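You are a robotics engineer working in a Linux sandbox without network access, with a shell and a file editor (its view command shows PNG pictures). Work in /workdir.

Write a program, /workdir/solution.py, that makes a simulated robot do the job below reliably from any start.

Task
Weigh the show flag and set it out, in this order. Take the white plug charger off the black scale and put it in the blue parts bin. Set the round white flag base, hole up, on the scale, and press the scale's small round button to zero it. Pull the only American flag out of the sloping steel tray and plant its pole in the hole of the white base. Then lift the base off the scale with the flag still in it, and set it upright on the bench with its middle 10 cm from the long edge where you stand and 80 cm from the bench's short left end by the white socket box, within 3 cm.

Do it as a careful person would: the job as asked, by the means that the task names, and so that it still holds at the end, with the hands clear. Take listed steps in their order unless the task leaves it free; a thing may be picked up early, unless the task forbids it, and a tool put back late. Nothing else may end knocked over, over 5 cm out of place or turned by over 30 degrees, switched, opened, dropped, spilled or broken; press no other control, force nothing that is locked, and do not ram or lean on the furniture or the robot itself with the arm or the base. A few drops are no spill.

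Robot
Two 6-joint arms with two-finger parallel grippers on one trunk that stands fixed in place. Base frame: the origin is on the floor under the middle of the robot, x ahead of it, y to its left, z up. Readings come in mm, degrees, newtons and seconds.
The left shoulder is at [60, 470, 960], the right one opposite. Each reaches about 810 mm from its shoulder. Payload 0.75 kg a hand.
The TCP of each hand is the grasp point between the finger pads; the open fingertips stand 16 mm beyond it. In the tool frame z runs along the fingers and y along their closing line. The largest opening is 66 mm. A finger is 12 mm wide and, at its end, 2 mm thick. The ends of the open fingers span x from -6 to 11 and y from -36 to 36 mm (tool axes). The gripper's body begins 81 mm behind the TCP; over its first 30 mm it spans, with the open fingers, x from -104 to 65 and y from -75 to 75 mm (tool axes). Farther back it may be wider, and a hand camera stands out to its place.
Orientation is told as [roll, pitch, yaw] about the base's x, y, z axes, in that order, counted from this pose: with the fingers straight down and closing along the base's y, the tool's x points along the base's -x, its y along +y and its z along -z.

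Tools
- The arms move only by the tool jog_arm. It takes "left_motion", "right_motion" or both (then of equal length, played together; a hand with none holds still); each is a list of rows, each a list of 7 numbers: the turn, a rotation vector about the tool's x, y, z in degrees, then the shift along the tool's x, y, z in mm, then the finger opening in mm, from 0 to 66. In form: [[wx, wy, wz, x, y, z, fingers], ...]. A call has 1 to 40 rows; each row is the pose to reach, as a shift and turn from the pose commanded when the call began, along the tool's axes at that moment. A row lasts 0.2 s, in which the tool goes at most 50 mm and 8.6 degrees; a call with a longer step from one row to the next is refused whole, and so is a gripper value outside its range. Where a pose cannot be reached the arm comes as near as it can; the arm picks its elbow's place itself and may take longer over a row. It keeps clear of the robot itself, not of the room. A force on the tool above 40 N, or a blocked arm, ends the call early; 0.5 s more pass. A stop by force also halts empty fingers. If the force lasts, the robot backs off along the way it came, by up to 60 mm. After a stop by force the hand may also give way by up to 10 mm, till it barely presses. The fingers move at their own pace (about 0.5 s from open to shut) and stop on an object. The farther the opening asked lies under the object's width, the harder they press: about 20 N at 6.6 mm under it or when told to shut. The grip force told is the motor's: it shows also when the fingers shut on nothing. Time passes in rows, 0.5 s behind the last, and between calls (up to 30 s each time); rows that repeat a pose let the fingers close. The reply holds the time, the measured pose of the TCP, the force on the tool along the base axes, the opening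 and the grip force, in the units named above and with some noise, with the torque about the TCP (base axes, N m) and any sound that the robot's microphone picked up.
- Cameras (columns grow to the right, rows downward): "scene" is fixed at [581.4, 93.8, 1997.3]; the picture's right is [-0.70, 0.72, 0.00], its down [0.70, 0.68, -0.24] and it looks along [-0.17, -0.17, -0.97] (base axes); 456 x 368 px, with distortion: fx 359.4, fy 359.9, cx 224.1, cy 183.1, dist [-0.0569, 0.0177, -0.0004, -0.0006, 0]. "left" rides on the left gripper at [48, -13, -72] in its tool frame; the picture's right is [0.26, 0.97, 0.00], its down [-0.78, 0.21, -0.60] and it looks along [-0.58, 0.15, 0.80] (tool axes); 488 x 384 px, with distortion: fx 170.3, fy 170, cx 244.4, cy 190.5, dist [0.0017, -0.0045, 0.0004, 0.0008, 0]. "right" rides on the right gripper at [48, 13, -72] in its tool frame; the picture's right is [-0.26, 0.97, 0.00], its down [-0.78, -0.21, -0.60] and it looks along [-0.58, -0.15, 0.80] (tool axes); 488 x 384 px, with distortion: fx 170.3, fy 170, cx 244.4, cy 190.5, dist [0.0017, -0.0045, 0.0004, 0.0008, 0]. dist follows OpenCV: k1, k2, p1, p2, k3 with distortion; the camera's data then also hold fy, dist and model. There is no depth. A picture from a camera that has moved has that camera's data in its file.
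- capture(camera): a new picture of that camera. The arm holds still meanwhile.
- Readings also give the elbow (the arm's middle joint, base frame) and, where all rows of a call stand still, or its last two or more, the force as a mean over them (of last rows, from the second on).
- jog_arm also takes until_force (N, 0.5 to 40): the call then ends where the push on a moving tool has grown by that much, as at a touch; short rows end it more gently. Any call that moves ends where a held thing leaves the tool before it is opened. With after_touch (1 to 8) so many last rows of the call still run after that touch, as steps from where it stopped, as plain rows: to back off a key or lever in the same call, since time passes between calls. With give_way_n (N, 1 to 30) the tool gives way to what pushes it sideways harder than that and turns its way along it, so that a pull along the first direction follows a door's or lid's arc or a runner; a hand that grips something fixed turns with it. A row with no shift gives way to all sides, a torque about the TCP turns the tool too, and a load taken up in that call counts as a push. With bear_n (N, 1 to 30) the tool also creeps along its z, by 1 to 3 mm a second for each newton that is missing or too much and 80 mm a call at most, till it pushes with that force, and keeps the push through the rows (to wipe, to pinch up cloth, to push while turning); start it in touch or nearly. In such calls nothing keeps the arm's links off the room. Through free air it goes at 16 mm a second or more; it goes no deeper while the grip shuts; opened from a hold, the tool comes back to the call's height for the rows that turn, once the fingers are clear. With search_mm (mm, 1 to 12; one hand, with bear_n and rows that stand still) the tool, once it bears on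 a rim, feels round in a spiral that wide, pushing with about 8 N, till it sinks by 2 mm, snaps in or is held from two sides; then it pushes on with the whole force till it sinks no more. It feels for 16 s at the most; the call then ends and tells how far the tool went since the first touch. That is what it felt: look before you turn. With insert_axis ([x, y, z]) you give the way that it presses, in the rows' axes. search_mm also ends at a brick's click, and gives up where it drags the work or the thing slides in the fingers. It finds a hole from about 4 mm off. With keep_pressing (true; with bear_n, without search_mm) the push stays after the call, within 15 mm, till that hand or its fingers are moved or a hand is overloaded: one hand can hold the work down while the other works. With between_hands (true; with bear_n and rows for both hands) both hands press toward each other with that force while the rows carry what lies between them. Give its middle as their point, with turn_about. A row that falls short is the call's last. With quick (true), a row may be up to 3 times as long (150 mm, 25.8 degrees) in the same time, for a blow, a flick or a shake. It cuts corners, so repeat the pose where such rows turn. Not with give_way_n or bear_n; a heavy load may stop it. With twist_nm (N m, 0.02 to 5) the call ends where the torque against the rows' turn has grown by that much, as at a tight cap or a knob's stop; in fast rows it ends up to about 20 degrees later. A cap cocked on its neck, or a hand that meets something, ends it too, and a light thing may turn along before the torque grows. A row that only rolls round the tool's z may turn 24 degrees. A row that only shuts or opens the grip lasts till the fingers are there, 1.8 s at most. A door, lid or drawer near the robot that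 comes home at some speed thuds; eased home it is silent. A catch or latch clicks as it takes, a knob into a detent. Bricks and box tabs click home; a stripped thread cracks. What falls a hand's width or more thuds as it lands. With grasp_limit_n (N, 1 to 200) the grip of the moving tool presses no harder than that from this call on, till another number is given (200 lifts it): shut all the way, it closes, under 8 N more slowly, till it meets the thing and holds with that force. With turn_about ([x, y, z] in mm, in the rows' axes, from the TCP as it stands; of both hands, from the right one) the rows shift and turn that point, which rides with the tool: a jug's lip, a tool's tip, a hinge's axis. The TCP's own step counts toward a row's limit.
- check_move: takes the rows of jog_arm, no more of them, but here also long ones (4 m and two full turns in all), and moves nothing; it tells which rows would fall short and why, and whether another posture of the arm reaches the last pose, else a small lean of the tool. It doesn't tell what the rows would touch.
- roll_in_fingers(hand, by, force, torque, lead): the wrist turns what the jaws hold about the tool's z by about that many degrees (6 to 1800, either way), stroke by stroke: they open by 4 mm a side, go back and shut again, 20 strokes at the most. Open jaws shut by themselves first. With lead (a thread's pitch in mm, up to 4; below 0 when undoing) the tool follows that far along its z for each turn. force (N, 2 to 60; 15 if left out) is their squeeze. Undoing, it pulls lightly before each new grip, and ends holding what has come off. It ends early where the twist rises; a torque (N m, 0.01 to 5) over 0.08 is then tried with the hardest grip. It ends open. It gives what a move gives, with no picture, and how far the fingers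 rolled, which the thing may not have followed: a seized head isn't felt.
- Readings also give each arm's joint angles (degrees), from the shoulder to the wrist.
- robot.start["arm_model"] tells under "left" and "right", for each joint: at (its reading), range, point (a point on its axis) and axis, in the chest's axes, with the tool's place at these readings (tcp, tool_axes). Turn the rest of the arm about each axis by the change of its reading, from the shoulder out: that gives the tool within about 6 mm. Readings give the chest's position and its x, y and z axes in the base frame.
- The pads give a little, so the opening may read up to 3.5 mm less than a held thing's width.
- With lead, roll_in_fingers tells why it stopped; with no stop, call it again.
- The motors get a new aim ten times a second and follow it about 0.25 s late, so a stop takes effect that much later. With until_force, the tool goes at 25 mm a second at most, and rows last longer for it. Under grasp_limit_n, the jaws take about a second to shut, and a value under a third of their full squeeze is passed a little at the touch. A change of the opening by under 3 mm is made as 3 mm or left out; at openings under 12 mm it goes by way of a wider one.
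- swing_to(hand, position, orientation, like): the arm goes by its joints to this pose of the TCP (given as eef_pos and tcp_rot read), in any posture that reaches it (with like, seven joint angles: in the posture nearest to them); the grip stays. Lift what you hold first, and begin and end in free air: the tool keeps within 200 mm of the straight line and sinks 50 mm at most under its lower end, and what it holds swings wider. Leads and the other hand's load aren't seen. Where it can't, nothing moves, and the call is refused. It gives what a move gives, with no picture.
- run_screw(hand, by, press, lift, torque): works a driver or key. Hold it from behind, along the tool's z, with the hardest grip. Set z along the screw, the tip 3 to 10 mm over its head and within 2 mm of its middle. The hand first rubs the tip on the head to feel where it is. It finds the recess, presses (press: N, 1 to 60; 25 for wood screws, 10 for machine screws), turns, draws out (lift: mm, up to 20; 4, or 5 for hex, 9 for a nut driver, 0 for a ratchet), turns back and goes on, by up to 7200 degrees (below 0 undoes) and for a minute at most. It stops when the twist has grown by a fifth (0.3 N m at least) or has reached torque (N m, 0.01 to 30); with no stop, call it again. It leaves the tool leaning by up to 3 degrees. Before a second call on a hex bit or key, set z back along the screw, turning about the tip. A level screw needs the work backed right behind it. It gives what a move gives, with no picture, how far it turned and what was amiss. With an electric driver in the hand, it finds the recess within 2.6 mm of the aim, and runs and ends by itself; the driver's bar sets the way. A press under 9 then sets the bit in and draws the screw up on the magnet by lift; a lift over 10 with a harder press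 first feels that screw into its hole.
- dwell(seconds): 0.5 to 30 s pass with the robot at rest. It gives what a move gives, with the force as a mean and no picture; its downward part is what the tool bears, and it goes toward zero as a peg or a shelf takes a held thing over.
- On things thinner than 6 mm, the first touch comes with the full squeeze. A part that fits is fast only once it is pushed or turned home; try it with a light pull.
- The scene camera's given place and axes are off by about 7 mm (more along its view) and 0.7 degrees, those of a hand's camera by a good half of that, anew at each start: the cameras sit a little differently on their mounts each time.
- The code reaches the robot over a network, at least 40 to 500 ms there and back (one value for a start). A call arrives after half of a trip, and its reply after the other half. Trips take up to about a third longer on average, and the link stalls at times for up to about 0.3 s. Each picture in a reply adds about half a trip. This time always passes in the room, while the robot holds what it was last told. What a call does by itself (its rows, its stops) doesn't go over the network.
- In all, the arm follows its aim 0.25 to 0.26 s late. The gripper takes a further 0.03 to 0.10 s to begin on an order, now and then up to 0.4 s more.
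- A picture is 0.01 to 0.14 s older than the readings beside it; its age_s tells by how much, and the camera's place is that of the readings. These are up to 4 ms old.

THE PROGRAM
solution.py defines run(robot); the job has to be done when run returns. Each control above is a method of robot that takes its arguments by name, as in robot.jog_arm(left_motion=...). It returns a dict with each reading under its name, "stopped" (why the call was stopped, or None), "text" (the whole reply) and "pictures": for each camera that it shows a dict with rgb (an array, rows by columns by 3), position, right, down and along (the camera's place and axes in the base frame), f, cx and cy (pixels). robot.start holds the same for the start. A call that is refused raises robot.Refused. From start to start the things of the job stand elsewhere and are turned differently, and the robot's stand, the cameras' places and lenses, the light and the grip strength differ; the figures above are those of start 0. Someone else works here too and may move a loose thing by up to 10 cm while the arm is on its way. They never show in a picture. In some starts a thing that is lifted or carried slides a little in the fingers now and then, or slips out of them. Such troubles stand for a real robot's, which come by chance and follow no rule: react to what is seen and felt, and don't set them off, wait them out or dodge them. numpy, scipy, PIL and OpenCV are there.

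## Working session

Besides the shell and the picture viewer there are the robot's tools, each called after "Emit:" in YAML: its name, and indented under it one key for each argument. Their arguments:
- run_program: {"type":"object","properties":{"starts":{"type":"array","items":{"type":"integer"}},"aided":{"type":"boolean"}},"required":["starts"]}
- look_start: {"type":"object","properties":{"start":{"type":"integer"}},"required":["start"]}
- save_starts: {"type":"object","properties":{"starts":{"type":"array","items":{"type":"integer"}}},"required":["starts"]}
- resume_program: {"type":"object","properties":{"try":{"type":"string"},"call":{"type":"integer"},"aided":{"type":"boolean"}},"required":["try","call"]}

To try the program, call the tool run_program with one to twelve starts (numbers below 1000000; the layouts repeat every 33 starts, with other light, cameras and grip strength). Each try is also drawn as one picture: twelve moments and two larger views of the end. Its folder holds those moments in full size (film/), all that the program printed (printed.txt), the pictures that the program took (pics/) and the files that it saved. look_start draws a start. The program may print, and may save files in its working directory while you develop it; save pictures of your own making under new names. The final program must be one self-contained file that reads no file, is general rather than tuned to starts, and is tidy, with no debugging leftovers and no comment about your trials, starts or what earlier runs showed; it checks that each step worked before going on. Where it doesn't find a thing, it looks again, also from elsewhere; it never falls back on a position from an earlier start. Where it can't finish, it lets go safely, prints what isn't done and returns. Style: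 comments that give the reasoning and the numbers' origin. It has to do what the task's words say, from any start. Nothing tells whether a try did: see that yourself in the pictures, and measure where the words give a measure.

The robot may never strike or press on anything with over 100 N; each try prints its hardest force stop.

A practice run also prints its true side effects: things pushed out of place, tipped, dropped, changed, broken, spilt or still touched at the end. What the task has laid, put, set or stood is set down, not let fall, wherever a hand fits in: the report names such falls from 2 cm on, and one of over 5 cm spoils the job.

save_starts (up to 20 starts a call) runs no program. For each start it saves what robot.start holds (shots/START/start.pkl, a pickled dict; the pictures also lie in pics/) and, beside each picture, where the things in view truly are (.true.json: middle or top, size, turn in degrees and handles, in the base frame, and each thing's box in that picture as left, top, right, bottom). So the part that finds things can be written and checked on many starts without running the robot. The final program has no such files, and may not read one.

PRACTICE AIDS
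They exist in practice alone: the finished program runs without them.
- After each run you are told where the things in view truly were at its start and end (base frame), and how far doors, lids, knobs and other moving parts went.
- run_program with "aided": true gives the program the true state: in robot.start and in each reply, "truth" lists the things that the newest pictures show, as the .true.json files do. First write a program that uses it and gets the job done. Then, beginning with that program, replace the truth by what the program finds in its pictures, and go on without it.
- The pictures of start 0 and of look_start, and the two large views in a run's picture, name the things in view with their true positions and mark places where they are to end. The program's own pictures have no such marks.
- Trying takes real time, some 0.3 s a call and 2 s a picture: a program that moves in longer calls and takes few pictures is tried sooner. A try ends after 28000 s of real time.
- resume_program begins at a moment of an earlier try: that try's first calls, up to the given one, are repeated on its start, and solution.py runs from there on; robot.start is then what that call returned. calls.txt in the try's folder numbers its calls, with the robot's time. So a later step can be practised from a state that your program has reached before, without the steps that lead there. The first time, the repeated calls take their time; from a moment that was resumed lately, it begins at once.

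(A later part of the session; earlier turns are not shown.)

```bash
cd /workdir && cat src/10_kin.py src/20_world.py src/30_view.py
```

```text
import itertools
from dataclasses import dataclass, replace

import cv2
import numpy as np
from scipy.ndimage import maximum_filter
from scipy.optimize import least_squares
from scipy.spatial.distance import cdist
from scipy.spatial.transform import Rotation

# Lengths are in mm and angles in degrees, in the robot's base frame unless a comment says otherwise.
SIDES = ("left", "right")
OTHER = {"left": "right", "right": "left"}
UP = np.array([0.0, 0.0, 1.0])


class Setback(Exception):
    """Something did not go as planned: a move was stopped, a thing slipped, or it is not where it was."""


# ---------------------------------------------------------------------------------------------
# Poses and the arms' kinematics
# ---------------------------------------------------------------------------------------------

# Link lengths, joint senses and ranges as robot.start["arm_model"] gives them.
SHOULDER = {"left": np.array([60.0, 470.0, 960.0]), "right": np.array([60.0, -470.0, 960.0])}
SENSE = {"left": np.array([-1, 1, 1, -1, 1, -1.0]), "right": np.ones(6)}
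UPPER_ARM, FOREARM, HAND = np.array([59.55, 0.0, 300.0]), 300.0, 199.8
# The ranges used for planning keep 6 degrees off the joints' ends, and keep the elbow and the wrist
# bent: stretched out, either one is singular and the arm no longer follows a straight line.
JOINT_LOW = np.array([-110, -95, 36, -168, 14, -168.0])
JOINT_HIGH = np.array([110, 64, 165, 168, 120, 168.0])
# About how far the hand's outer parts travel for one degree of each joint, in mm.
JOINT_LEVER = np.array([10, 10, 7, 3, 3.5, 2.0])


def unit(v):
    v = np.asarray(v, float)
    return v / np.linalg.norm(v, axis=-1, keepdims=True)


def wrap(degrees, period=360):
    return (degrees + period / 2) % period - period / 2


def bearing(v):
    """The direction of a vector on the floor plan, from x toward y."""
    return np.degrees(np.arctan2(v[..., 1], v[..., 0]))


def shift(offset):
    """The pose (a 4 x 4 matrix) that only shifts; like all pose functions, it takes stacks too."""
    offset = np.asarray(offset, float)
    pose = np.tile(np.eye(4), offset.shape[:-1] + (1, 1))
    pose[..., :3, 3] = offset
    return pose


def turn(axis, degrees):
    """The pose that only turns, about the axis "x", "y" or "z"."""
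    angle = np.radians(degrees)
    i, j = {"x": (1, 2), "y": (2, 0), "z": (0, 1)}[axis]
    pose = np.tile(np.eye(4), np.shape(angle) + (1, 1))
    pose[..., i, i] = pose[..., j, j] = np.cos(angle)
    pose[..., j, i], pose[..., i, j] = np.sin(angle), -np.sin(angle)
    return pose


def swivel(rotation_vector):
    """The pose that only turns, by a rotation vector in degrees."""
    rotation_vector = np.asarray(rotation_vector, float)
    pose = np.tile(np.eye(4), rotation_vector.shape[:-1] + (1, 1))
    pose[..., :3, :3] = Rotation.from_rotvec(rotation_vector, degrees=True).as_matrix()
    return pose


def turn_of(pose):
    """The rotation vector of a pose, in degrees."""
    return Rotation.from_matrix(pose[..., :3, :3]).as_rotvec(degrees=True)


def pos(pose):
    return pose[..., :3, 3]


def apply(pose, points):
    """Points (n x 3) given in a pose's own axes, in the axes that the pose is given in."""
    return np.asarray(points, float) @ np.swapaxes(pose[..., :3, :3], -1, -2) + pos(pose)[..., None, :]


def inverse(pose):
    return np.linalg.inv(pose)


def aim(azimuth, tilt, roll=0.0):
    """A tool whose fingers lean by tilt from straight down toward azimuth.

    With no roll the fingers close along a level line and the hand's camera is on the underside.
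    """
    return turn("z", azimuth) @ turn("y", 180.0 - np.asarray(tilt)) @ turn("z", roll)


def backed(pose, distance):
    """A tool pose drawn back along its fingers."""
    return pose @ shift([0, 0, -distance])


def raised(pose, height):
    return shift(height * UP) @ pose


def blend(first, last, shares):
    """Poses on the straight way from one pose to another."""
    shares = np.asarray(shares, float)[:, None]
    poses = first @ swivel(shares * turn_of(inverse(first) @ last))
    poses[:, :3, 3] = pos(first) + shares * (pos(last) - pos(first))
    return poses


def links(side, joints):
    """The elbow's place, the wrist's place and the tool's pose at these joint angles."""
    q = np.moveaxis(np.asarray(joints, float), -1, 0)
    elbow = shift(SHOULDER[side]) @ turn("z", q[0]) @ turn("y", q[1]) @ shift(UPPER_ARM)
    wrist = elbow @ turn("y", q[2]) @ shift(FOREARM * UP)
    tool = wrist @ turn("z", q[3]) @ turn("y", q[4]) @ turn("z", q[5]) @ shift(HAND * UP)
    return pos(elbow), pos(wrist), tool


def tool_at(side, joints):
    return links(side, joints)[2]


def joints_for(side, pose):
    """The joint angles for a tool pose, elbow up and wrist bent forward; NaN where out of reach."""
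    wrist = pos(pose) - HAND * pose[..., :3, 2] - SHOULDER[side]
    upper, crank = np.linalg.norm(UPPER_ARM), np.degrees(np.arctan2(UPPER_ARM[0], UPPER_ARM[2]))
    span = np.linalg.norm(wrist, axis=-1)
    with np.errstate(invalid="ignore"):
        bend = np.degrees(np.arccos((span ** 2 - upper ** 2 - FOREARM ** 2) / (2 * upper * FOREARM)))
        rise = np.degrees(np.arccos((span ** 2 + upper ** 2 - FOREARM ** 2) / (2 * upper * span)))
        waist, elbow = bearing(wrist), bend + crank
        shoulder = np.degrees(np.arccos(wrist[..., 2] / span)) - rise - crank
    hand = turn("y", -shoulder - elbow) @ turn("z", -waist) @ pose
    pitch = np.degrees(np.arccos(np.clip(hand[..., 2, 2], -1, 1)))
    roll = np.degrees(np.arctan2(hand[..., 2, 1], -hand[..., 2, 0]))
    return np.stack([waist, shoulder, elbow, bearing(hand[..., :3, 2]), pitch, roll], -1)


def wrist_reach(joints):
    """How far the wrist lies before the vertical through the shoulder."""
    shoulder, forearm = np.radians(joints[..., 1]), np.radians(joints[..., 1] + joints[..., 2])
    return UPPER_ARM[0] * np.cos(shoulder) + UPPER_ARM[2] * np.sin(shoulder) + FOREARM * np.sin(forearm)


def in_range(joints):
    return np.all((joints >= JOINT_LOW) & (joints <= JOINT_HIGH), axis=-1)


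# ---------------------------------------------------------------------------------------------
# Shapes: the robot as balls, the room as boxes. Sizes were measured in the hand cameras' pictures.
# ---------------------------------------------------------------------------------------------

BENCH_TOP = 790.0
BENCH_SIZE = np.array([750.0, 1370.0])      # between the outer sides of its white edging
GOAL = np.array([100.0, -800.0, 0.0])       # the task's measures, from the bench's near left corner
TRAY = shift([206, -1100, 184]) @ turn("x", 13)     # from that corner: the socket in the tray's face

# A thing's own axes start in the middle of its underside, with z up.
SCALE_HEIGHT = 18.0
PAN, BUTTON, DISPLAY = np.array([[18, 0, 18.0], [-86.5, -56, 21], [-86, 0, 18]])
HUB_HEIGHT, HOLE_WIDTH, HOLE_DEPTH = 32.0, 6.0, 25.0
CHARGER_WIDTH = 36.0        # its prongs show poorly, so room is left for them at both ends of its x
# The flag's axes start at the pole's foot, with z along the pole and the cloth toward x.
POLE_LENGTH, POLE_WIDTH, SOCKET_DEPTH, CLOTH_START = 278.0, 4.6, 28.0, 148.0

# Each ball is x, y, z and radius in tool axes. A finger's y counts outward from its pad.
FINGER_BALLS = np.array([
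    [-1, 1, 12, 4], [5, 1, 12, 4], [-1, 4, 0, 6], [7, 4, 0, 6], [0, 8, -14, 9], [8, 8, -14, 9],
    [1, 12, -29, 12], [10, 12, -29, 12], [1, 15, -45, 14], [13, 15, -45, 14], [-1, 15, -60, 14],
    [20, 15, -60, 14], [5, 14, -74, 16.0]])
HAND_BALLS = np.array([
    [-8, -52, -102, 26], [-8, -18, -104, 28], [-8, 18, -104, 28], [-8, 52, -102, 26],     # rails
    [-4, 0, -138, 32], [0, 0, -170, 32], [30, 0, -96, 18],                                # wrist
    [-50, 0, -124, 22], [-84, -9, -110, 25], [-84, 9, -110, 25.0]])                       # top block
CAMERA_BALL = {"left": [53, -13, -80, 15], "right": [53, 13, -80, 15]}
# Along the forearm from the wrist, and along the upper arm from the elbow: share of the way, radius.
FOREARM_BALLS = np.array([[0, 36], [.11, 34], [.22, 34], [.33, 34], [.45, 28], [.56, 28], [.67, 28],
                          [.8, 42], [1, 52]])
UPPER_ARM_BALLS = np.array([[.2, 45], [.4, 45], [.6, 45], [.8, 50], [1, 55]])
NO_BALLS = np.zeros((0, 4))


def ball_row(first, last, radius, count):
    return np.c_[np.linspace(first, last, count), np.full(count, float(radius))]


def moved_balls(pose, balls):
    centres = apply(pose, balls[:, :3])
    return np.concatenate([centres, np.broadcast_to(balls[:, 3:], centres.shape[:-1] + (1,))], -1)


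def arm_balls(side, joints, gap, load=NO_BALLS):
    """The balls of an arm, and of what it holds (load, in tool axes), at these joint angles."""
    elbow, wrist, tool = links(side, joints)
    finger = FINGER_BALLS + [0, gap / 2, 0, 0]
    parts = [moved_balls(tool, np.vstack([finger, finger * [1, -1, 1, 1], HAND_BALLS,
                                          CAMERA_BALL[side], load]))]
    for first, last, balls in ((wrist, elbow, FOREARM_BALLS), (elbow, SHOULDER[side], UPPER_ARM_BALLS)):
        centres = first[..., None, :] + balls[:, :1] * (last - first)[..., None, :]
        parts.append(np.concatenate([centres, np.broadcast_to(balls[:, 1:], centres.shape[:-1] + (1,))], -1))
    return np.concatenate(parts, -2)


def box(pose, x, y, z, rounding=0.0, soft=False):
    """A box that spans the ranges x, y and z of a pose's axes, with rounded edges.

    A soft one always leaves a clearance of 10 mm: it is avoided, but brushed if there is no other way.
    """
    low, high = np.array([x, y, z], float).T
    halves = np.maximum((high - low) / 2 - rounding, 0)
    return inverse(pose @ shift((low + high) / 2)), halves, rounding, 10 if soft else -np.inf


def furniture_boxes(bench, daring):
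    """The bench with the tray bolted to it, and the space taken by what stands about on it."""
    tray = bench @ TRAY
    tip = tray @ shift([-146, 151, 0])
    slab = (-50, 4 - daring)                    # 45 thick; the room for error is given up only in need
    return [
        box(bench, (0, 750), (-1370, 0), (-300, 0)),
        box(bench, (-25, 310), (-1600, -1020), (0, 110)),               # the tray's legs
        box(tray, (-237, 86), (-420, 60), slab, 5),                     # its face
        box(tip @ turn("z", -17), (0, 222), (-90, 5), slab, 5),         # its pointed upper end
        box(tip @ turn("z", 25.5), (-100, 0), (-70, 5), slab, 5),
        box(tray, (-237, -150), (40, 112), slab, 5),
        box(tray, (78, 88), (-420, 36), (0, 22)),                       # its far lip
        box(tray, (-36, 12), (-300, -88), (0, 72)),                     # the pins stuck in it
        box(bench, (395, 750), (-1370, 0), (0, 45)),                    # the back row of things
        box(bench, (405, 465), (-720, -630), (0, 105)),                 # ... with a block of needles
        box(bench, (-20, 520), (-175, 100), (0, 290)),                  # bottle, socket box, other flag
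        box(bench, (-5, 155), (-350, -190), (-80, 55), 40),             # bowl
        box(bench, (240, 490), (-405, -175), (-80, 70), 40),            # turntable
        box(np.eye(4), (-300, 170), (-700, 700), (600, 835)),           # the robot's own base plate
    ]


def thing_boxes(name, pose):
    if name == "scale":
        return [box(pose, (-110, 110), (-85, 85), (0, SCALE_HEIGHT))]
    if name == "charger":
        return [box(pose, (-22, 22), (-18, 18), (0, 24)), box(pose, (-39, 39), (-12, 12), (9, 15))]
    if name == "base":
        return [box(pose, (-34, 34), (-34, 34), (0, 6)), box(pose, (-12, 12), (-12, 12), (0, HUB_HEIGHT))]
    if name == "bin":
        return [box(pose, (-75, 75), (-50, -46), (0, 65)), box(pose, (-75, 75), (46, 50), (0, 65)),
                box(pose, (-75, -70), (-50, 50), (0, 65)), box(pose, (70, 75), (-50, 50), (0, 65)),
                box(pose, (-70, 70), (-46, 46), (0, 9))]                # the floor with loose parts
    if name == "pole":
        return [box(pose, (-3, 3), (-3, 3), (0, POLE_LENGTH), 3)]
    return [box(pose, (0, 50), (-12, 12), (CLOTH_START - 10, 255), 10, soft=True),      # the cloth,
            box(pose, (40, 112), (-45, 45), (108, 205), 25, soft=True)]                 # which droops outward


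THING_BALLS = {
    "charger": np.array([[x, y, 12, radius] for y in (-6, 6)
                         for x, radius in ((-33, 6), (-11, 13), (0, 13), (11, 13), (33, 6))], float),
    "base": np.array([[30 * np.cos(a), 30 * np.sin(a), 5, 6] for a in np.arange(10) * np.pi / 5]),
    "pole": ball_row([0, 0, 4], [0, 0, POLE_LENGTH], 4, 18),
    "cloth": np.array([[30, 0, 165, 22], [25, 0, 220, 22], [70, 0, 145, 28], [70, 0, 190, 25],
                       [95, 28, 122, 20], [95, -28, 150, 20.0]]),
}


class Space:
    """The obstacles that one arm has to keep clear of, with its finger gap and what it holds."""

    def __init__(self, side, gap, boxes, balls=NO_BALLS, load=NO_BALLS):
        self.side, self.gap, self.balls, self.load = side, gap, balls, load
        self.frames, self.halves, self.roundings, floors = (np.array(part) for part in zip(*boxes))
        self.floors = np.r_[floors, -np.inf, -np.inf]

    def gaps(self, balls):
        """The distances from each box, and from the other arm as a whole, to some balls."""
        outside = np.maximum(np.abs(apply(self.frames, balls[:, :3])) - self.halves[:, None], 0)
        to_boxes = np.sqrt(np.einsum("bnk,bnk->bn", outside, outside)) - self.roundings[:, None]
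        to_arm = (cdist(balls[:, :3], self.balls[:, :3]) - self.balls[:, 3]).min(1, initial=1e3)
        return np.vstack([to_boxes, to_arm]) - balls[:, 3]

    def distances(self, joints):
        """For each row of joint angles, the distance to each obstacle; -inf if out of range.

        The shoulder counts as one, and with it the line above it: with the wrist near that, the arm loses its way.
        """
        rows = np.reshape(joints, (-1, 6))
        result = np.full((len(rows), len(self.frames) + 2), -np.inf)
        usable = np.flatnonzero(in_range(rows))
        for first in range(0, len(usable), 100):
            part = usable[first:first + 100]
            balls = arm_balls(self.side, rows[part], self.gap, self.load)
            result[part, :-1] = self.gaps(balls.reshape(-1, 4)).reshape(-1, *balls.shape[:2]).min(2).T
            result[part, -1] = np.minimum(wrist_reach(rows[part]) - 60,
                                          np.linalg.norm(balls[:, 0, :3] - SHOULDER[self.side], axis=1) - 150)
        return result.reshape(np.shape(joints)[:-1] + result.shape[1:])

    def in_sight(self, eye, target, size):
        """Whether no obstacle hides a place, leaving aside what lies within its size of it."""
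        points = target + np.arange(size, np.linalg.norm(eye - target), 6)[:, None] * unit(eye - target)
        return not len(points) or self.gaps(np.c_[points, np.full(len(points), 4)]).min() > 0

    def clearance(self, joints):
        return np.maximum(self.distances(joints), self.floors).min(-1)

    def strain(self, poses, least=1.0):
        """How awkward each tool pose is: about 1 for each near obstacle or nearly straight joint.

        It is infinite out of reach, and with less than the least clearance.
        """
        joints = joints_for(self.side, poses)
        apart = self.distances(joints)
        free = np.maximum(apart, self.floors).min(-1) >= least
        q = np.moveaxis(joints, -1, 0)
        stretch = np.exp((JOINT_LOW[2] - q[2]) / 12)
        posture = (stretch + 3 * stretch ** 4 + np.exp((JOINT_LOW[4] - q[4]) / 10)
                   + (q[3] / 170) ** 4 + (q[5] / 170) ** 4)
        nearness = np.where(apart > 0, np.exp(-np.abs(apart) / 10), 1 - apart / 15)
        return np.where(free, nearness.sum(-1) + posture, np.inf)

    def line_strain(self, poses, away, least=1.0):
        """The worst strain on the straight ways from the poses to where a shift puts them."""
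        strain = self.strain(poses, least)
        away = np.broadcast_to(away, poses.shape[:-2] + (3,))
        for share in (0.15, 0.4, 0.7, 1.0):
            free = np.isfinite(strain)
            strain[free] = np.maximum(strain[free], self.strain(shift(share * away[free]) @ poses[free], least))
        return strain

    def approach_strain(self, poses, distance):
        """The same for coming straight along the fingers."""
        return self.line_strain(poses, -distance * poses[..., :3, 2])


# ---------------------------------------------------------------------------------------------
# Finding a way
# ---------------------------------------------------------------------------------------------

def find_path(first, last, low, high, lever, clearance, margin, rounds=600):
    """Corners of a free way between two states, by two random trees that grow together; or None.

    lever turns each coordinate into mm of travel. The margin tapers off toward an end that itself
    lies nearer than that to an obstacle.
    """
    rng = np.random.default_rng(0)
    ends = np.array([first, last], float)
    slack = np.minimum(clearance(ends), margin) - 0.5
    if not np.isfinite(slack).all():
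        return None

    def distance(a, b):
        return np.linalg.norm((a - b) * lever, axis=-1)

    def reach(a, b):
        """How far one gets from a toward b, and whether that is all the way."""
        states = np.linspace(a, b, int(distance(a, b) / 10) + 2)
        needed = np.minimum(margin, (slack + 0.1 * distance(states[:, None], ends)).min(1))
        blocked = np.flatnonzero(clearance(states) < needed)
        return (states[max(blocked[0] - 2, 0)], False) if len(blocked) else (b, True)

    def grow(tree, target, limit):
        nearest = int(np.argmin(distance(np.array([node for node, _ in tree]), target)))
        node = tree[nearest][0]
        share = min(1.0, limit / max(distance(node, target), 1e-9))
        state, arrived = reach(node, node + share * (target - node))
        if arrived or distance(state, node) > 5:
            tree.append((state, nearest))
        return arrived

    def branch(tree):
        states, index = [], len(tree) - 1
        while index is not None:
            state, index = tree[index]
            states.append(state)
        return states

    if reach(*ends)[1]:
        return ends
    trees = [(ends[0], None)], [(ends[1], None)]
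    for count in range(rounds):
        mine, theirs = trees[count % 2], trees[1 - count % 2]
        spread = (60 + 2 * count) / lever       # search near the straight way first
        between = ends[0] + rng.uniform() * (ends[1] - ends[0])
        size = len(mine)
        grow(mine, np.clip(between + spread * rng.normal(size=len(lever)), low, high), 200)
        if len(mine) > size and grow(theirs, mine[-1][0], np.inf):
            path = branch(trees[0])[::-1] + branch(trees[1])[1:]
            corners, at = [path[0]], 0
            while at < len(path) - 1:           # cut every corner that can be cut
                at = next(k for k in range(len(path) - 1, at, -1) if k == at + 1 or reach(path[at], path[k])[1])
                corners.append(path[at])
            return np.array(corners)
    return None


def joint_path(space, first, last, margin):
    """A free way between two postures as a list of legs (rows of joint angles), or None."""
    corners = find_path(first, last, JOINT_LOW, JOINT_HIGH, JOINT_LEVER, space.clearance, margin)
    if corners is None:
        return None
    return [np.linspace(a, b, 30) for a, b in zip(corners, corners[1:])]


def upright_path(space, first, last, margin, ceiling):
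    """The like between two tool poses, below a ceiling and with no more lean than lies between them."""
    lean = Rotation.align_vectors([UP], [first[:3, :3] @ last[2, :3]])[0].as_rotvec(degrees=True)
    heading = shift(-pos(first)) @ first
    swing = turn_of(last @ inverse(swivel(lean) @ heading))[2]

    def joints(states):     # x, y, z, the turn about the vertical, and the share of the lean
        return joints_for(space.side, shift(states[:, :3]) @ turn("z", states[:, 3]) @ swivel(states[:, 4:] * lean) @ heading)

    low, high = np.array([200, -900, BENCH_TOP, -120, 0]), np.array([850, 900, ceiling, 120, 1])
    corners = find_path(np.r_[pos(first), 0, 0], np.r_[pos(last), swing, 1], low, high,
                        np.array([1, 1, 1, 4, 1 + 4 * np.linalg.norm(lean)]),
                        lambda states: space.clearance(joints(states)), margin)
    if corners is None:
        return None
    return [joints(np.linspace(a, b, 60)) for a, b in zip(corners, corners[1:])]


# ---------------------------------------------------------------------------------------------
# Pictures
# ---------------------------------------------------------------------------------------------

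def read_joints(reply, side):
    """The six joint angles as the motors tell them; the reading has a dummy in third place."""
    return np.delete(np.array(reply[side + "_joint angles"], float), 2) * SENSE[side]


def read_pose(reply, side):
    """The tool's pose as the motors tell it."""
    pose = shift(reply[side + "_eef_pos"])
    pose[:3, :3] = Rotation.from_euler("xyz", reply[side + "_tcp_rot"], degrees=True).as_matrix()
    return pose @ aim(0, 0)


class View:
    """One picture with its camera's data, and which of its pixels the robot itself hides."""

    def __init__(self, camera, picture, reply):
        self.camera = camera
        self.rgb = np.asarray(picture["rgb"], np.uint8)
        self.log_rgb = np.log(self.rgb.astype(np.float32) + 8)     # in which the light's level cancels
        self.focal = np.array([picture["f"], picture.get("fy", picture["f"])], float)
        self.centre = np.array([picture["cx"], picture["cy"]], float)
        self.distortion = np.array(picture.get("dist", np.zeros(5)), float)
        self.told_pose = shift(picture["position"])
        self.told_pose[:3, :3] = Rotation.from_matrix(
            np.array([picture["right"], picture["down"], picture["along"]], float).T).as_matrix()
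        self.pose = self.told_pose
        self.joints = read_joints(reply, camera) if camera in SIDES else None
        self.free_depth = np.full(self.rgb.shape[:2], np.inf, np.float32)
        for side in SIDES:
            if side == camera:
                self._hide_fingers(read_pose(reply, side), reply[side + "_finger_gap"])
            else:
                self.hide_balls(arm_balls(side, read_joints(reply, side), reply[side + "_finger_gap"]))

    @property
    def eye(self):
        return pos(self.pose)

    def hide_balls(self, balls, margin=6):
        pixels, depths = self.project(balls[:, :3])
        for k in np.argsort(-depths):
            if depths[k] > 2 * balls[k, 3] and np.isfinite(pixels[k]).all():
                radius = self.focal[0] * (balls[k, 3] + margin) / depths[k]
                cv2.circle(self.free_depth, pixels[k].astype(int).tolist(), int(radius) + 1, float(depths[k]), -1)

    def _hide_fingers(self, tool, gap):
        # Each row: z, the span in x and the thickness of a finger, with 3 mm for the camera's error.
        sections = ((19, (-8, 12), 5), (-42, (-14, 29), 30), (-52, (-16, 34), 30), (-80, (-20, 20), 30))
        for sense in (-1, 1):
            corners = [[x, sense * (gap / 2 + y), z] for z, xs, thick in sections for x in xs for y in (-2, thick)]
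            seen = apply(inverse(self.pose) @ tool, corners)
            outline = self.centre + self.focal * seen[:, :2] / np.maximum(seen[:, 2:], 1)
            cv2.fillConvexPoly(self.free_depth, cv2.convexHull(outline.astype(np.int32)), 0.0)

    def project(self, points):
        """Pixels and depths of points; NaN pixels for what is behind or far beside the camera."""
        seen = (np.asarray(points, float) - self.eye) @ self.pose[:3, :3]
        depth = seen[..., 2]
        x, y = (seen[..., k] / np.maximum(depth, 1e-3) for k in (0, 1))
        r2 = np.where((depth > 5) & (x * x + y * y < 4), x * x + y * y, np.nan)
        k1, k2, p1, p2, k3 = self.distortion
        radial = 1 + r2 * (k1 + r2 * (k2 + r2 * k3))
        bent = np.stack([x * radial + 2 * p1 * x * y + p2 * (r2 + 2 * x * x),
                         y * radial + p1 * (r2 + 2 * y * y) + 2 * p2 * x * y], -1)
        return self.centre + self.focal * bent, depth

    def sample(self, image, pixels, outside=np.nan):
        """The image's values at pixels (a two-dimensional array of them)."""
        places = np.nan_to_num(pixels, nan=-9).astype(np.float32)
        return cv2.remap(image, places, None, cv2.INTER_LINEAR, borderValue=(outside,) * 4)

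    def sees(self, points):
        """Which points lie in the picture and are not hidden by the robot."""
        pixels, depth = self.project(points)
        column, row = np.moveaxis(np.nan_to_num(pixels, nan=-9).round().astype(int), -1, 0)
        height, width = self.free_depth.shape
        inside = (column > 1) & (column < width - 2) & (row > 1) & (row < height - 2)
        return inside & (depth < self.free_depth[row * inside, column * inside])

    def look_up(self, points):
        """The log colours at a two-dimensional array of points; NaN where they are not seen."""
        colours = self.sample(self.log_rgb, self.project(points)[0])
        colours[~self.sees(points)] = np.nan
        return colours

    def bearings(self, points):
        """Unit vectors toward points, in the camera's own axes."""
        return unit((points - self.eye) @ self.pose[:3, :3])


def level_grid(x, y, z, step):
    """The points of a level rectangle; looked up in a view they give a picture as from above."""
    xs, ys = np.meshgrid(np.arange(x[0], x[1], step), np.arange(y[0], y[1], step), indexing="ij")
    return np.stack([xs, ys, np.full_like(xs, z)], -1)


def lightness(log_rgb):
    return log_rgb.mean(-1)


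def brightness(log_rgb):
    """Unlike lightness, it leaves a blurred edge where it is."""
    return np.exp(log_rgb).mean(-1) / 90


def blueness(log_rgb):
    return log_rgb[..., 2] - log_rgb[..., 0]


def yellowness(log_rgb):
    """High for the flag's wooden pole, but not for its red stripes."""
    return log_rgb[..., 1] - log_rgb[..., 2]


def find_bench(views, play):
    """The pose of the bench's near left corner, or None; play is how far the views may be off.

    Its sides show as a step from the brown top to white edging and, but for the near side where
    the frame may show, on to blue floor. The bench stands square to the robot.
    """
    step = 2.5
    grid = level_grid((150, 1350), (-1300, 1150), BENCH_TOP, step)
    colours = np.array([view.look_up(grid) for view in views])
    light, blue = lightness(colours), blueness(colours)
    sides = []
    for axis, inward in ((1, 1), (1, -1), (2, -1), (2, 1)):         # near, far, left, right
        def inside(image, distance):
            return np.roll(image, -inward * round(distance / step), axis)
        edging = np.minimum(inside(light, 2.5) - inside(light, 10), inside(light, 2.5) - inside(light, -5) + 0.3)
        floor = inside(blue, -5) - inside(blue, 10)
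        brown = np.abs(inside(blue, 10) - inside(blue, 30)) + np.abs(inside(light, 10) - inside(light, 30)) < 0.25
        line = np.nan_to_num(np.clip(edging / 0.4, 0, 1) + np.clip(floor / 0.5 - 0.2, 0, 1)) * brown
        sides.append(np.cumsum(line.max(0), 2 - axis) * step)
    rim = 8         # blurred from afar, the edging seems to lie this far out
    deep, long = np.round((BENCH_SIZE + 2 * rim) / step).astype(int)
    i, j = np.meshgrid(np.arange(grid.shape[0] - deep), np.arange(long, grid.shape[1]), indexing="ij")
    near = sides[0][i, j] - sides[0][i, j - long * 2 // 3]          # the tray hides the rest
    far = sides[1][i + deep, j] - sides[1][i + deep, j - long]
    left = sides[2][i + deep, j] - sides[2][i, j]
    right = sides[3][i + deep, j - long] - sides[3][i + deep * 2 // 5, j - long]
    # Each side needs to fit only within the play; the corner is then the mean of what the sides tell.
    reach = round(play / step)
    a, b = np.unravel_index(np.argmax(sum(maximum_filter(side, reach + 1) for side in (near, far, left, right))), i.shape)
    corner = []
    for scores, places, best in (((near + far)[:, b], grid[i[:, b], 0, 0], a), ((left + right)[a], grid[0, j[a], 1], b)):
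        scores = scores * (np.abs(np.arange(len(scores)) - best) <= reach)
        if scores.max() < 100:      # as much as 100 mm of a plain edge
            return None
        corner.append(np.average(places, weights=np.maximum(scores - scores.max() / 3, 0)))
    return shift([corner[0] + rim, corner[1] - rim, BENCH_TOP])
```

```bash
cd /workdir && cat src/35_find.py src/40_calib.py
```

```text
# ---------------------------------------------------------------------------------------------
# Finding the things by their outlines
# ---------------------------------------------------------------------------------------------

def slab(length, width, rounding, *heights, middle=0.0):
    """Points round a rectangle with rounded corners (or a circle), at each of these heights."""
    angles = np.radians(np.arange(7.5, 360, 15))
    ring = np.c_[np.cos(angles), np.sin(angles)]
    ring = rounding * ring + np.sign(ring) * (np.array([length, width]) / 2 - rounding) + [middle, 0]
    return np.vstack([np.c_[ring, np.full(len(ring), float(z))] for z in heights])


@dataclass
class Appearance:
    """What tells a thing from its surroundings in a picture."""

    tone: object        # the quality of colour in which it differs from them
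    parts: list         # convex parts, the whole first: their points, and +1 if they are higher in tone, 0 if either way
    face: float         # the height of the outline that is seen from straight above
    yaws: np.ndarray    # the ways it may be turned
    slack: float = 0.5  # how well its edges keep to the outline


APPEARANCES = {
    # The scale is black, but where it mirrors a lamp it is lighter than the bench. Its rim is bevelled.
    "scale": Appearance(lightness, [(np.vstack([slab(222, 172, 20, 3), slab(217, 167, 20, SCALE_HEIGHT)]), 0),
                                    (slab(25, 61, 1, SCALE_HEIGHT, middle=DISPLAY[0]), 1)],
                        SCALE_HEIGHT, np.arange(-60, 61, 3), 1.5),
    "charger": Appearance(lightness, [(slab(42, 36, 5, 3, 23), 1)], 23, np.arange(0, 180, 10)),
    "base": Appearance(lightness, [(slab(71, 71, 35.5, 4.5), 1)], 4.5, np.zeros(1)),
    "bin": Appearance(blueness, [(np.vstack([slab(140, 90, 2, 0), slab(146, 98, 6, 64)]), 1)], 64, np.arange(0, 180, 3)),
}


def silhouette(points, eye, count):
    """Even steps round the outline of a convex part as an eye sees it, and the outward directions."""
    nearest = np.clip(eye, points.min(0), points.max(0)) - eye      # looking this way, all of it lies ahead
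    axes = np.linalg.svd([nearest])[2]
    rays = (points - eye) @ axes.T
    corners = points[cv2.convexHull(np.float32(rays[:, 1:] / rays[:, :1]), returnPoints=False)[:, 0]]
    sides = np.roll(corners, -1, 0) - corners
    lengths = np.linalg.norm(sides, axis=1)
    marks = (np.arange(count) + 0.5) / count * lengths.sum()
    k = np.searchsorted(np.cumsum(lengths), marks)
    spots = corners[k] + sides[k] * (1 - (np.cumsum(lengths)[k] - marks) / lengths[k])[:, None]
    outward = unit(np.cross(sides[k], spots - eye))
    return spots, outward * np.sign((outward * (spots - points.mean(0))).sum(1))[:, None]


def pixel_size(view, points):
    """How many mm of a level surface one pixel covers there, in the worse direction."""
    rays = points - view.eye
    return (rays * rays).sum(-1) / np.maximum(-rays[..., 2], 1) / view.focal[0]


def likely_poses(look, views, area, floor, count=4):
    """The places within an area where the edges seen from above best follow the thing's outline."""
    step = 2.5
    reach = int(max(np.linalg.norm(points[:, :2], axis=1).max() for points, _ in look.parts) / step) + 2
    grid = level_grid(*(np.array(area) + [-reach * step, reach * step]), floor + look.face, step)
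    edges, weights = 0, 1e-3
    for view in views:
        slope = np.array(np.gradient(cv2.GaussianBlur(look.tone(view.look_up(grid)), (5, 5), 1)))
        weight = np.isfinite(slope).all(0) / (4 + pixel_size(view, grid) ** 2)
        edges = edges + np.nan_to_num(slope / (np.hypot(*slope) + 0.04)) * weight      # any clear edge counts alike
        weights = weights + weight
    scores = []
    for yaw in look.yaws:
        kernel = np.zeros((2, 2 * reach + 1, 2 * reach + 1))
        for points, sign in look.parts:
            spots, outward = silhouette(apply(turn("z", yaw), points), 5000 * UP, 60)
            for (i, j), normal in zip(np.round(spots[:, :2] / step).astype(int) + reach, outward[:, :2]):
                kernel[:, i, j] -= (sign or -1) * normal
        scores.append(sum(cv2.filter2D(edges[k] / weights, -1, kernel[k]) for k in (0, 1))[reach:-reach, reach:-reach])
    best = np.max(scores, 0)
    peaks = np.argwhere(best == maximum_filter(best, 9))
    return [shift([*grid[i + reach, j + reach, :2], floor]) @ turn("z", look.yaws[np.argmax([s[i, j] for s in scores])])
            for i, j in sorted(peaks, key=lambda ij: -best[tuple(ij)])[:count]]


def likely_leans(views, scale, count=3):
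    """The same for a base that has been dropped, and rests aslant with its disc across the scale's edge."""
    edge, outward = silhouette(slab(217, 167, 20, SCALE_HEIGHT), 5000 * UP, 180)
    poses = np.vstack([scale @ shift(edge) @ swivel(np.degrees(np.arcsin(SCALE_HEIGHT / slope)) * np.cross(UP, outward))
                       @ shift((slope - 35.5) * outward) for slope in range(36, 72, 3)])
    inner, outer = (apply(poses, slab(width, width, width / 2, 4.5)) for width in (65, 79))
    steps = np.array([lightness(view.look_up(inner) - view.look_up(outer)) for view in views])
    return list(poses[np.argsort(-np.nan_to_num(np.clip(steps, 0, 0.5)).sum((0, 2)))[:count]])


def edge_offsets(view, tone, pose, points, sign, search):
    """Looks across a convex part's outline for its edge, up to search mm to either side.

    Returns rows of a point on the outline, the outward direction, how far out the edge was found
    (NaN if not at all) and the size of a pixel there; none for what the view does not show.
    """
    spots, outward = silhouette(points, pos(inverse(pose) @ view.pose), 48 if np.ptp(points) < 100 else 96)
    spots, outward = apply(pose, spots), outward @ pose[:3, :3].T
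    size = 1 / np.linalg.norm(view.project(spots + outward)[0] - view.project(spots)[0], axis=1)
    across = np.arange(-1, 1.001, 1 / 16) * (search + 2 * size[:, None])
    samples = spots[:, None] + across[..., None] * outward[:, None]
    drop = (tone(view.look_up(samples - 0.7 * size[:, None, None] * outward[:, None]))
            - tone(view.look_up(samples + 0.7 * size[:, None, None] * outward[:, None])))
    seen = np.isfinite(drop[:, 10:-10]).all(1) & (size < 5)
    drop = np.nan_to_num(sign * drop if sign else np.abs(drop))
    # Of several edges the nearer one is preferred; its place is the middle of the drop's peak.
    peak = np.argmax(np.minimum(drop, 0.5 + 0.1 * drop) * np.hanning(45)[6:-6], axis=1)[:, None]
    height, place = np.take_along_axis(drop, peak, 1), np.take_along_axis(across, peak, 1)
    mass = np.maximum(drop - height / 2, 1e-9) * (np.abs(across - place) < 2 * size[:, None]) + 1e-12
    offset = np.where(height[:, 0] > 0.06, (mass * across).sum(1) / mass.sum(1), np.nan)
    return np.c_[spots, outward, offset, size][seen]


def robust_fit(effect, offset, noise, stiffness, search):
    """The change that explains most offsets (NaN for none), and each one's miss in units of its noise."""
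    change = np.zeros(len(stiffness))
    for spread in np.geomspace(2 * search, 1.5, 6):
        miss = np.nan_to_num((offset - effect @ change) / noise, nan=1e9)
        weight = 1 / noise ** 2 / (1 + (miss / spread) ** 2) ** 2
        change = np.linalg.solve(effect.T @ (effect * weight[:, None]) + np.diag(stiffness),
                                 effect.T @ (weight * np.nan_to_num(offset)))
    return change, miss


def fit_outline(look, views, pose, searches=(6, 3, 1.5)):
    """Shifts and turns a thing on its support till its outlines lie on edges in the sharpest views.

    Also tells the share of the outline that then does, for its worst part; NaN if too little is in sight.
    """
    views = sorted((view for view in views if view.sees(apply(pose, look.parts[0][0])).mean() > 0.1),
                   key=lambda view: pixel_size(view, pos(pose)))[:8]
    for search in searches:
        parts = [np.vstack([np.zeros((0, 8))] + [edge_offsets(view, look.tone, pose, *part, search) for view in views])
                 for part in look.parts]
        if len(parts[0]) < 20:
            return pose, np.nan
        parts = [part for part in parts if len(part) >= 20]
        spots, outward, offset, size = (np.vstack(parts)[:, k] for k in (slice(0, 3), slice(3, 6), 6, 7))
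        # Unknowns: x, y, the turn (as mm at 50 mm), and how far blur and bloom widen every outline.
        effect = np.c_[outward[:, :2], np.cross(spots - pos(pose), outward)[:, 2] / 50, size]
        noise = np.hypot(look.slack, 0.4 * size)
        change, miss = robust_fit(effect, offset, noise, [0.1, 0.1, 1, 5], search)
        pose = shift([*change[:2], 0]) @ pose @ turn("z", np.degrees(change[2] / 50) * (len(look.yaws) > 1))
    owner = np.repeat(np.arange(len(parts)), [len(part) for part in parts])
    return pose, (np.bincount(owner, (np.abs(miss) < 1.5) / noise ** 2) / np.bincount(owner, 1 / noise ** 2)).min()


def trim_bench(views, bench):
    """The bench's corner to about 2 mm, from its thin white edging in steep views; or None."""
    offsets = np.arange(-45, 46.0)
    corner = []
    for across, along, span in ((0, 1, (-900, -20)), (1, 0, (20, 730))):
        points = np.zeros((60, len(offsets), 3))
        points[..., across], points[..., along] = offsets, np.linspace(*span, 60)[:, None]
        points = apply(bench, points)
        profile = np.zeros(len(offsets))
        for view in views:
            light = lightness(view.look_up(points))
            ridge = light - np.maximum(np.roll(light, 7, 1), np.roll(light, -7, 1))
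            profile += np.nan_to_num(np.clip(ridge, 0, 0.5) * (pixel_size(view, points) < 5)).sum(0)
        best = 8 + int(np.argmax(profile[8:-8]))
        if profile[best] < 1 + 2 * np.median(profile):
            return None
        corner.append(offsets[best])
    return bench @ shift([corner[0] + 6, corner[1] - 6, 0])     # the top begins inside the edging


def white_area(view, grid):
    """How many cells of a 1 mm grid in the blue bin show a white thing, leaving aside parts under 21 mm wide."""
    colours = view.look_up(grid)
    blue, light = blueness(colours), lightness(colours)
    white = (blue < np.nanmedian(blue) - 0.25) & (light > np.nanmedian(light))
    return cv2.morphologyEx(np.uint8(white), cv2.MORPH_OPEN, cv2.getStructuringElement(cv2.MORPH_ELLIPSE, (21, 21))).sum()


def zero_likeness(view, scale):
    """How well the scale's display matches "0 g": the correlation with a ring that has nothing before it.

    The writing is centred, so with more digits none of them stands at this place.
    """
    display = replace(APPEARANCES["scale"], parts=APPEARANCES["scale"].parts[1:], slack=0.5)
    refined, share = fit_outline(display, [view], scale)
    scale, step, play = refined if share > 0.5 else scale, 0.5, 5
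    grid = level_grid((-9.5, 12.5), (-1, 25), 0, step)
    ring = np.abs(np.hypot((grid[..., 0] - 1.5) / 6.3, (grid[..., 1] - 8) / 3.8) - 1) < 0.24
    model = cv2.GaussianBlur(np.float32(ring), (0, 0), 1.5)[play:-play, play:-play]
    light = lightness(view.sample(view.log_rgb, view.project(apply(scale @ shift(DISPLAY), grid))[0], 0.0))
    return cv2.matchTemplate(-light, model, cv2.TM_CCOEFF_NORMED).max()


def best_line(scores, shares, slant):
    """The straight line down an image that gathers the highest score, and that score.

    shares tells how far down each row lies, from 0 to 1. The line is given as each row's column,
    counted from the middle; from end to end it crosses slant columns at most.
    """
    limit = scores.shape[1] // 2
    ends = np.array([pair for pair in itertools.product(range(-limit, limit + 1), repeat=2)
                     if abs(pair[0] - pair[1]) <= slant])
    columns = ends[:, :1] * (1 - shares) + ends[:, 1:] * shares
    totals = np.nan_to_num(scores)[np.arange(len(scores)), np.round(columns).astype(int) + limit].mean(1)
    return columns[totals >= totals.max() - 0.02 * np.ptp(totals)].mean(0), totals.max()


def pole_and_sides(view, points, across):
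    """The colours at a two-dimensional array of points, and just beside a pole there on either side."""
    beside = POLE_WIDTH / 2 + 2 * np.linalg.norm(points - view.eye, axis=-1, keepdims=True) / view.focal[0]
    return [view.look_up(points + k * beside * across) for k in (0, -1, 1)]


def sight_pole(view, flag, span, search):
    """Where a view shows the bare pole between two heights, within search mm of its expected place.

    Returns the direction across the pole in that view and two points on it, or None.
    """
    heights = np.arange(*span, 2.0)
    heights = heights[view.sees(apply(flag, heights[:, None] * UP))]
    if len(heights) < 6:
        return None
    spine, shares = apply(flag, heights[:, None] * UP), (heights - heights[0]) / np.ptp(heights)
    across = unit(np.cross(flag[:3, 2], spine[0] - view.eye))

    def strip(step, limit):
        return spine[:, None] + np.arange(-limit, limit + 1)[:, None] * step * across

    # First roughly, as yellower and mostly lighter than what is beside it; then finely by its two edges.
    middle, *sides = pole_and_sides(view, strip(0.7, int(search / 0.7)), across)
    contrast = yellowness(middle - sides) + 0.2 * np.clip(lightness(middle - sides), 0, 0.5)
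    columns, share = best_line(np.clip(contrast.min(0) / 0.14, 0, 1), shares, 0.2 * np.ptp(heights))
    if share < 0.42:        # chance lines score about 0.1, and seldom over 0.3
        return None
    spine = spine + 0.7 * columns[:, None] * across
    points, half_pixel = strip(0.08, 15), 0.6 * view.project(spine[0])[1] / view.focal[0] * across
    edges = [np.linalg.norm(view.look_up(points + rim + half_pixel) - view.look_up(points + rim - half_pixel), axis=-1)
             for rim in (POLE_WIDTH / 2 * across, -POLE_WIDTH / 2 * across)]
    columns, _ = best_line(sum(edge / (edge.max(1, keepdims=True) + 0.1) for edge in edges), shares, np.ptp(heights))
    return across, (spine + 0.08 * columns[:, None] * across)[[0, -1]]


def fit_pole(views, flag, span, search, lean):
    """The flag's pose from views of its pole, and the number of views that show it.

    It is expected within search mm and about lean degrees; what the views leave open stays as it was.
    """
    for reach in (search, 3):
        sightings = [seen for view in views if (seen := sight_pole(view, flag, span, reach))]
        # Unknowns: the sideways shift at the span's two ends, in the flag's own x and y.
        # A sighting is good to 0.4 mm, which sets the weight of what was expected.
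        expected = np.array([[1, 1] / np.float64(search), [1, -1] / np.radians(lean * np.diff(span))])
        effect, offset = [0.4 * np.kron(expected, np.eye(2))], [np.zeros(4)]
        for across, points in sightings:
            across, points = across @ flag[:3, :3], apply(inverse(flag), points)
            share = (points[:, 2:] - span[0]) / (span[1] - span[0])
            effect.append(np.c_[(1 - share) * across[:2], share * across[:2]])
            offset.append(points @ across)
        shifts = np.linalg.lstsq(np.vstack(effect), np.concatenate(offset), rcond=None)[0]
        low, high = np.c_[shifts.reshape(2, 2), span]
        flag = flag @ shift(low) @ swivel(np.degrees(np.cross(UP, unit(high - low)))) @ shift(-span[0] * UP)
    return flag, len(sightings)


def fit_hub(view, base):
    """Shifts the base across a view till its outlines lie on edges; tells the share of them that then do.

    Those of disc, hub and hole all count, since glare may wash out any of them.
    """
    across = unit(np.cross(UP, pos(base) - view.eye))
    parts = ((slab(71, 71, 35.5, 0, 6), 1), (np.vstack([slab(26, 26, 13, 7), slab(19, 19, 9.5, HUB_HEIGHT)]), 0),
             (slab(HOLE_WIDTH, HOLE_WIDTH, HOLE_WIDTH / 2, HUB_HEIGHT), -1))
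    for search in (6, 2, 1):
        edges = [edge_offsets(view, brightness, base, points, sign, search) for points, sign in parts]
        owner = np.repeat(np.eye(3), [len(part) for part in edges], 0)
        outward, offset, size = (np.vstack(edges)[:, k] for k in (slice(3, 6), 6, 7))
        # Unknowns: the shift sideways and upward, and how far blur and bloom widen each outline.
        effect = np.c_[outward @ across, outward[:, 2], owner * size[:, None]]
        noise = np.hypot(0.15, 0.3 * size) * (owner @ [1.5, 1, 2])
        change, miss = robust_fit(effect, offset, noise, [0.01, 0.01, 3, 3, 3], 2 * search)
        base = shift(change[0] * across + change[1] * UP) @ base
    shares = owner.T @ (np.abs(miss) < 1.5) / np.maximum(owner.sum(0), 12)
    return base, shares @ [0.4, 0.4, 0.2]       # any dark speck passes for the hole


def sight_hub(view, base):
    """The ray from the camera to the middle of the hub's top, if that is within 10 mm of its place; or None."""
    across = unit(np.cross(UP, pos(base) - view.eye))
    base, share = max((fit_hub(view, shift(aside * across) @ base) for aside in (0, -5, 5)), key=lambda fit: fit[1])
    return pos(base) + HUB_HEIGHT * UP - view.eye if share > 0.42 else None     # false fits stay under 0.4


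def has_tipped(view, base, tool):
    """Whether a held base has tipped between the fingers: its disc then stands out much better at another angle."""
    pivot, angles, contrasts = tool @ shift([4, 0, 9]), np.arange(-40, 61, 4), []
    for pose in pivot @ turn("y", angles) @ inverse(pivot) @ base:
        spots, outward = silhouette(slab(71, 71, 35.5, 0, 6), pos(inverse(pose) @ view.pose), 60)
        inner, outer = lightness(view.look_up(np.array([apply(pose, spots + k * outward) for k in (-3, 3)])))
        contrasts.append(np.nan_to_num(np.clip(2 * (inner - outer), -1, 1)).mean())
    return max(contrasts) > np.compress(np.abs(angles) <= 8, contrasts).max() + 0.25    # glare makes up to 0.15


def foot_height(view, flag):
    """How far up the flag's own axis a view shows the pole to begin, or NaN.

    From there on the colour is more like the pole's, as seen just above, than like that beside it.
    """
    heights = np.arange(-40, 30, 0.5)
    sight = unit(pos(flag) - view.eye)
    across = unit(np.cross(flag[:3, 2], sight))
    points = apply(flag, heights[:, None] * UP)[:, None] + np.outer([-0.8, 0, 0.8], across)
    middle, one, other = (np.stack([3 * yellowness(colours), blueness(colours), 0.7 * lightness(colours)], -1).mean(1)
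                          for colours in pole_and_sides(view, points, across))
    seen = np.flatnonzero(np.isfinite(middle + one + other).all(1))
    if len(seen) < 40:
        return np.nan
    unlike_pole = np.linalg.norm(middle - np.median(middle[seen[-24:]], 0), axis=1)
    unlike_sides = np.minimum(*(np.linalg.norm(middle - side, axis=1) for side in (one, other)))
    evidence = ((unlike_sides - unlike_pole) / (unlike_sides + unlike_pole + 0.1))[seen]
    start = int(np.argmax(np.cumsum(evidence[::-1])[::-1]))
    if start < 6 or evidence[start:].mean() < 0.2:
        return np.nan
    steepness = abs(sight @ flag[:3, 2])        # seen aslant, the round end seems to reach farther
    return heights[seen[start]] + 0.7 * POLE_WIDTH / 2 * steepness / np.sqrt(1 - steepness ** 2)


# ---------------------------------------------------------------------------------------------
# Calibration: the motors' zeros are off by up to a few degrees, and the cameras sit a little askew
# ---------------------------------------------------------------------------------------------

class Calibration:
    """The errors of the joints' zeros and of the cameras' mounts, found from overlapping pictures."""

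    # Per arm: six joints, then its camera's turn and shift. Last the scene camera's turn and shift.
    # The spreads follow the robot's description.
    SPREAD = np.r_[np.tile([0.7, 0.4, 0.4, 3, 3, 3, 0.35, 0.35, 0.35, 3, 3, 6], 2), [0.7] * 3, 7, 7, 15]

    def __init__(self):
        self.errors = np.zeros(len(self.SPREAD))

    def joint_errors(self, side, errors=None):
        return (self.errors if errors is None else errors)[12 * SIDES.index(side):][:6]

    def camera_poses(self, views, errors=None):
        errors = self.errors if errors is None else errors
        poses = np.array([view.told_pose for view in views])
        for camera, start in (("left", 6), ("right", 18), ("scene", 24)):
            own = [k for k, view in enumerate(views) if view.camera == camera]
            if own and camera in SIDES:
                joints = np.array([views[k].joints for k in own])
                true = tool_at(camera, joints + self.joint_errors(camera, errors))
                poses[own] = true @ inverse(tool_at(camera, joints)) @ poses[own]
            poses[own] = poses[own] @ shift(errors[start + 3:start + 6]) @ swivel(errors[start:start + 3])
        return poses

    def place(self, views):
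        for view, pose in zip(views, self.camera_poses(views)):
            view.pose = pose

    def solve(self, views, bench):
        """Fits the errors to the views; tells how far, in mm, the views then still disagree."""
        x, y = pos(bench)[:2]
        area = (x - 40, x + 620), (y - 1180, y - 150)
        pairs = self._match_corners(views, area)
        if len(pairs) < 60:
            return np.inf
        for scale in (10, 3, 1):
            self._fit(views, lambda poses: self._ray_misses(poses, pairs), scale)
        misses = np.abs(self._ray_misses(self.camera_poses(views), pairs))
        good = pairs[misses < 3]
        for search in (6, 3):
            marks = self._match_grain(views, area, search)
            self._fit(views, lambda poses: np.r_[0.5 * self._ray_misses(poses, good),
                                                 self._mark_misses(poses, marks)], 1)
        return np.median(np.abs(self._ray_misses(self.camera_poses(views), pairs)))

    def _fit(self, views, misses, scale):
        def residuals(errors):
            miss = misses(self.camera_poses(views, errors)) / scale
            return np.r_[np.sign(miss) * np.sqrt(np.log1p(miss * miss)), errors / self.SPREAD]  # Cauchy's loss

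        self.errors = least_squares(residuals, self.errors, x_scale=self.SPREAD, max_nfev=25).x
        self.place(views)

    @staticmethod
    def _match_corners(views, area):
        """SIFT features that two views share: rows of both views' numbers and both bearings.

        Seen as from above, all views have one scale and heading, which makes matching easy.
        """
        step = 1.5
        grid = level_grid(*area, BENCH_TOP + 15, step)
        sift, found = cv2.SIFT_create(contrastThreshold=0.02), []
        for view in views:
            grey = view.sample(cv2.cvtColor(view.rgb, cv2.COLOR_RGB2GRAY), view.project(grid)[0], 0)
            keys, codes = sift.detectAndCompute(grey, cv2.erode(np.uint8(view.sees(grid)), np.ones((9, 9))))
            points = np.array([grid[0, 0] + [key.pt[1] * step, key.pt[0] * step, 0] for key in keys])
            found.append((points, np.array([key.angle for key in keys]), codes))
        pairs = []
        for a, b in itertools.combinations(range(len(views)), 2):
            (points_a, angles_a, codes_a), (points_b, angles_b, codes_b) = found[a], found[b]
            if min(len(points_a), len(points_b)) < 3:
                continue
            for best, second in cv2.BFMatcher().knnMatch(codes_a, codes_b, k=2):
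                i, j = best.queryIdx, best.trainIdx
                if (best.distance < 0.7 * second.distance and abs(wrap(angles_a[i] - angles_b[j])) < 25
                        and np.linalg.norm(points_a[i] - points_b[j]) < 90):
                    pairs.append([a, b, *views[a].bearings(points_a[i]), *views[b].bearings(points_b[j])])
        return np.array(pairs)

    @staticmethod
    def _ray_misses(poses, pairs):
        """By how much the two rays to each shared feature miss each other."""
        a, b = poses[pairs[:, 0].astype(int)], poses[pairs[:, 1].astype(int)]
        across = np.cross(np.einsum("nij,nj->ni", a[:, :3, :3], pairs[:, 2:5]),
                          np.einsum("nij,nj->ni", b[:, :3, :3], pairs[:, 5:8]))
        return ((pos(b) - pos(a)) * across).sum(1) / np.maximum(np.linalg.norm(across, axis=1), 0.15)

    @staticmethod
    def _match_grain(views, area, search):
        """Patches of the bench top's faint mottle in several views: patch number, view, bearing.

        They are known to lie at the bench's height, which the features on other things are not.
        """
        step, half = 1.5, 14
        grid = level_grid(*area, BENCH_TOP, step)
        grains, bare, sharpness = [], [], []
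        for view in views:
            colours = view.look_up(grid)
            blur = np.linalg.norm(grid - view.eye, axis=-1) ** 2 / (view.eye[2] - BENCH_TOP)
            plain = bare_bench(colours) & (blur < 750)
            weight = cv2.erode(np.uint8(plain), np.ones((5, 5))).astype(np.float32)
            light = np.nan_to_num(lightness(colours)) * weight
            fine, coarse = (cv2.GaussianBlur(light, (0, 0), s) / (cv2.GaussianBlur(weight, (0, 0), s) + 1e-4)
                            for s in (1.3, 7))
            grains.append((fine - coarse) * weight)
            bare.append(cv2.blur(weight, (2 * half + 5,) * 2) > 0.97)
            sharpness.append(-blur)
        marks, edge = [], half + search + 1
        places = itertools.product(range(edge, grid.shape[0] - edge, 18), range(edge, grid.shape[1] - edge, 18))
        for number, (i, j) in enumerate(places):
            seen = [k for k in range(len(views)) if bare[k][i, j]]
            if len(seen) < 2:
                continue
            model = grains[max(seen, key=lambda k: sharpness[k][i, j])][i - half:i + half + 1, j - half:j + half + 1]
            for k in seen:
                fit = cv2.matchTemplate(grains[k][i - edge:i + edge + 1, j - edge:j + edge + 1], model,
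                                        cv2.TM_CCOEFF_NORMED)
                a, b = np.unravel_index(fit.argmax(), fit.shape)
                if fit[a, b] > 0.6 and min(a, b) > 0 and max(a, b) < len(fit) - 1:
                    offset = np.array([summit(fit[:, b], a), summit(fit[a], b), search + 1]) - search - 1
                    marks.append([number, k, *views[k].bearings(grid[i, j] + step * offset)])
        return np.reshape(marks, (-1, 5))

    @staticmethod
    def _mark_misses(poses, marks):
        """How far each view puts a patch from where the views put it on average."""
        cameras, numbers = poses[marks[:, 1].astype(int)], marks[:, 0].astype(int)
        rays = np.einsum("nij,nj->ni", cameras[:, :3, :3], marks[:, 2:])
        spots = pos(cameras) + rays * (BENCH_TOP - pos(cameras)[:, 2:]) / rays[:, 2:]
        counts = np.bincount(numbers)[numbers]
        return np.concatenate([spots[:, k] - np.bincount(numbers, spots[:, k])[numbers] / counts for k in (0, 1)])


def summit(values, index):
    """Where the parabola through a peak of sampled values and its two neighbours has its top."""
    before, top, after = values[index - 1:index + 2]
    return index + 0.5 * (before - after) / min(before - 2 * top + after, -1e-9)


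def bare_bench(colours):
    """Which cells of a picture from above show nothing but the bench's top, its commonest colour."""
    light, blue = (cv2.GaussianBlur(image, (0, 0), 1.2) for image in (lightness(colours), blueness(colours)))
    slope = np.hypot(*np.gradient(light))
    smooth = slope < 0.02
    if not smooth.any():
        return smooth
    brown = smooth & (blue < np.percentile(blue[smooth], 40) + 0.1)
    return smooth & (np.abs(light - np.median(light[brown])) < 0.45) & (np.abs(blue - np.median(blue[brown])) < 0.08)
```

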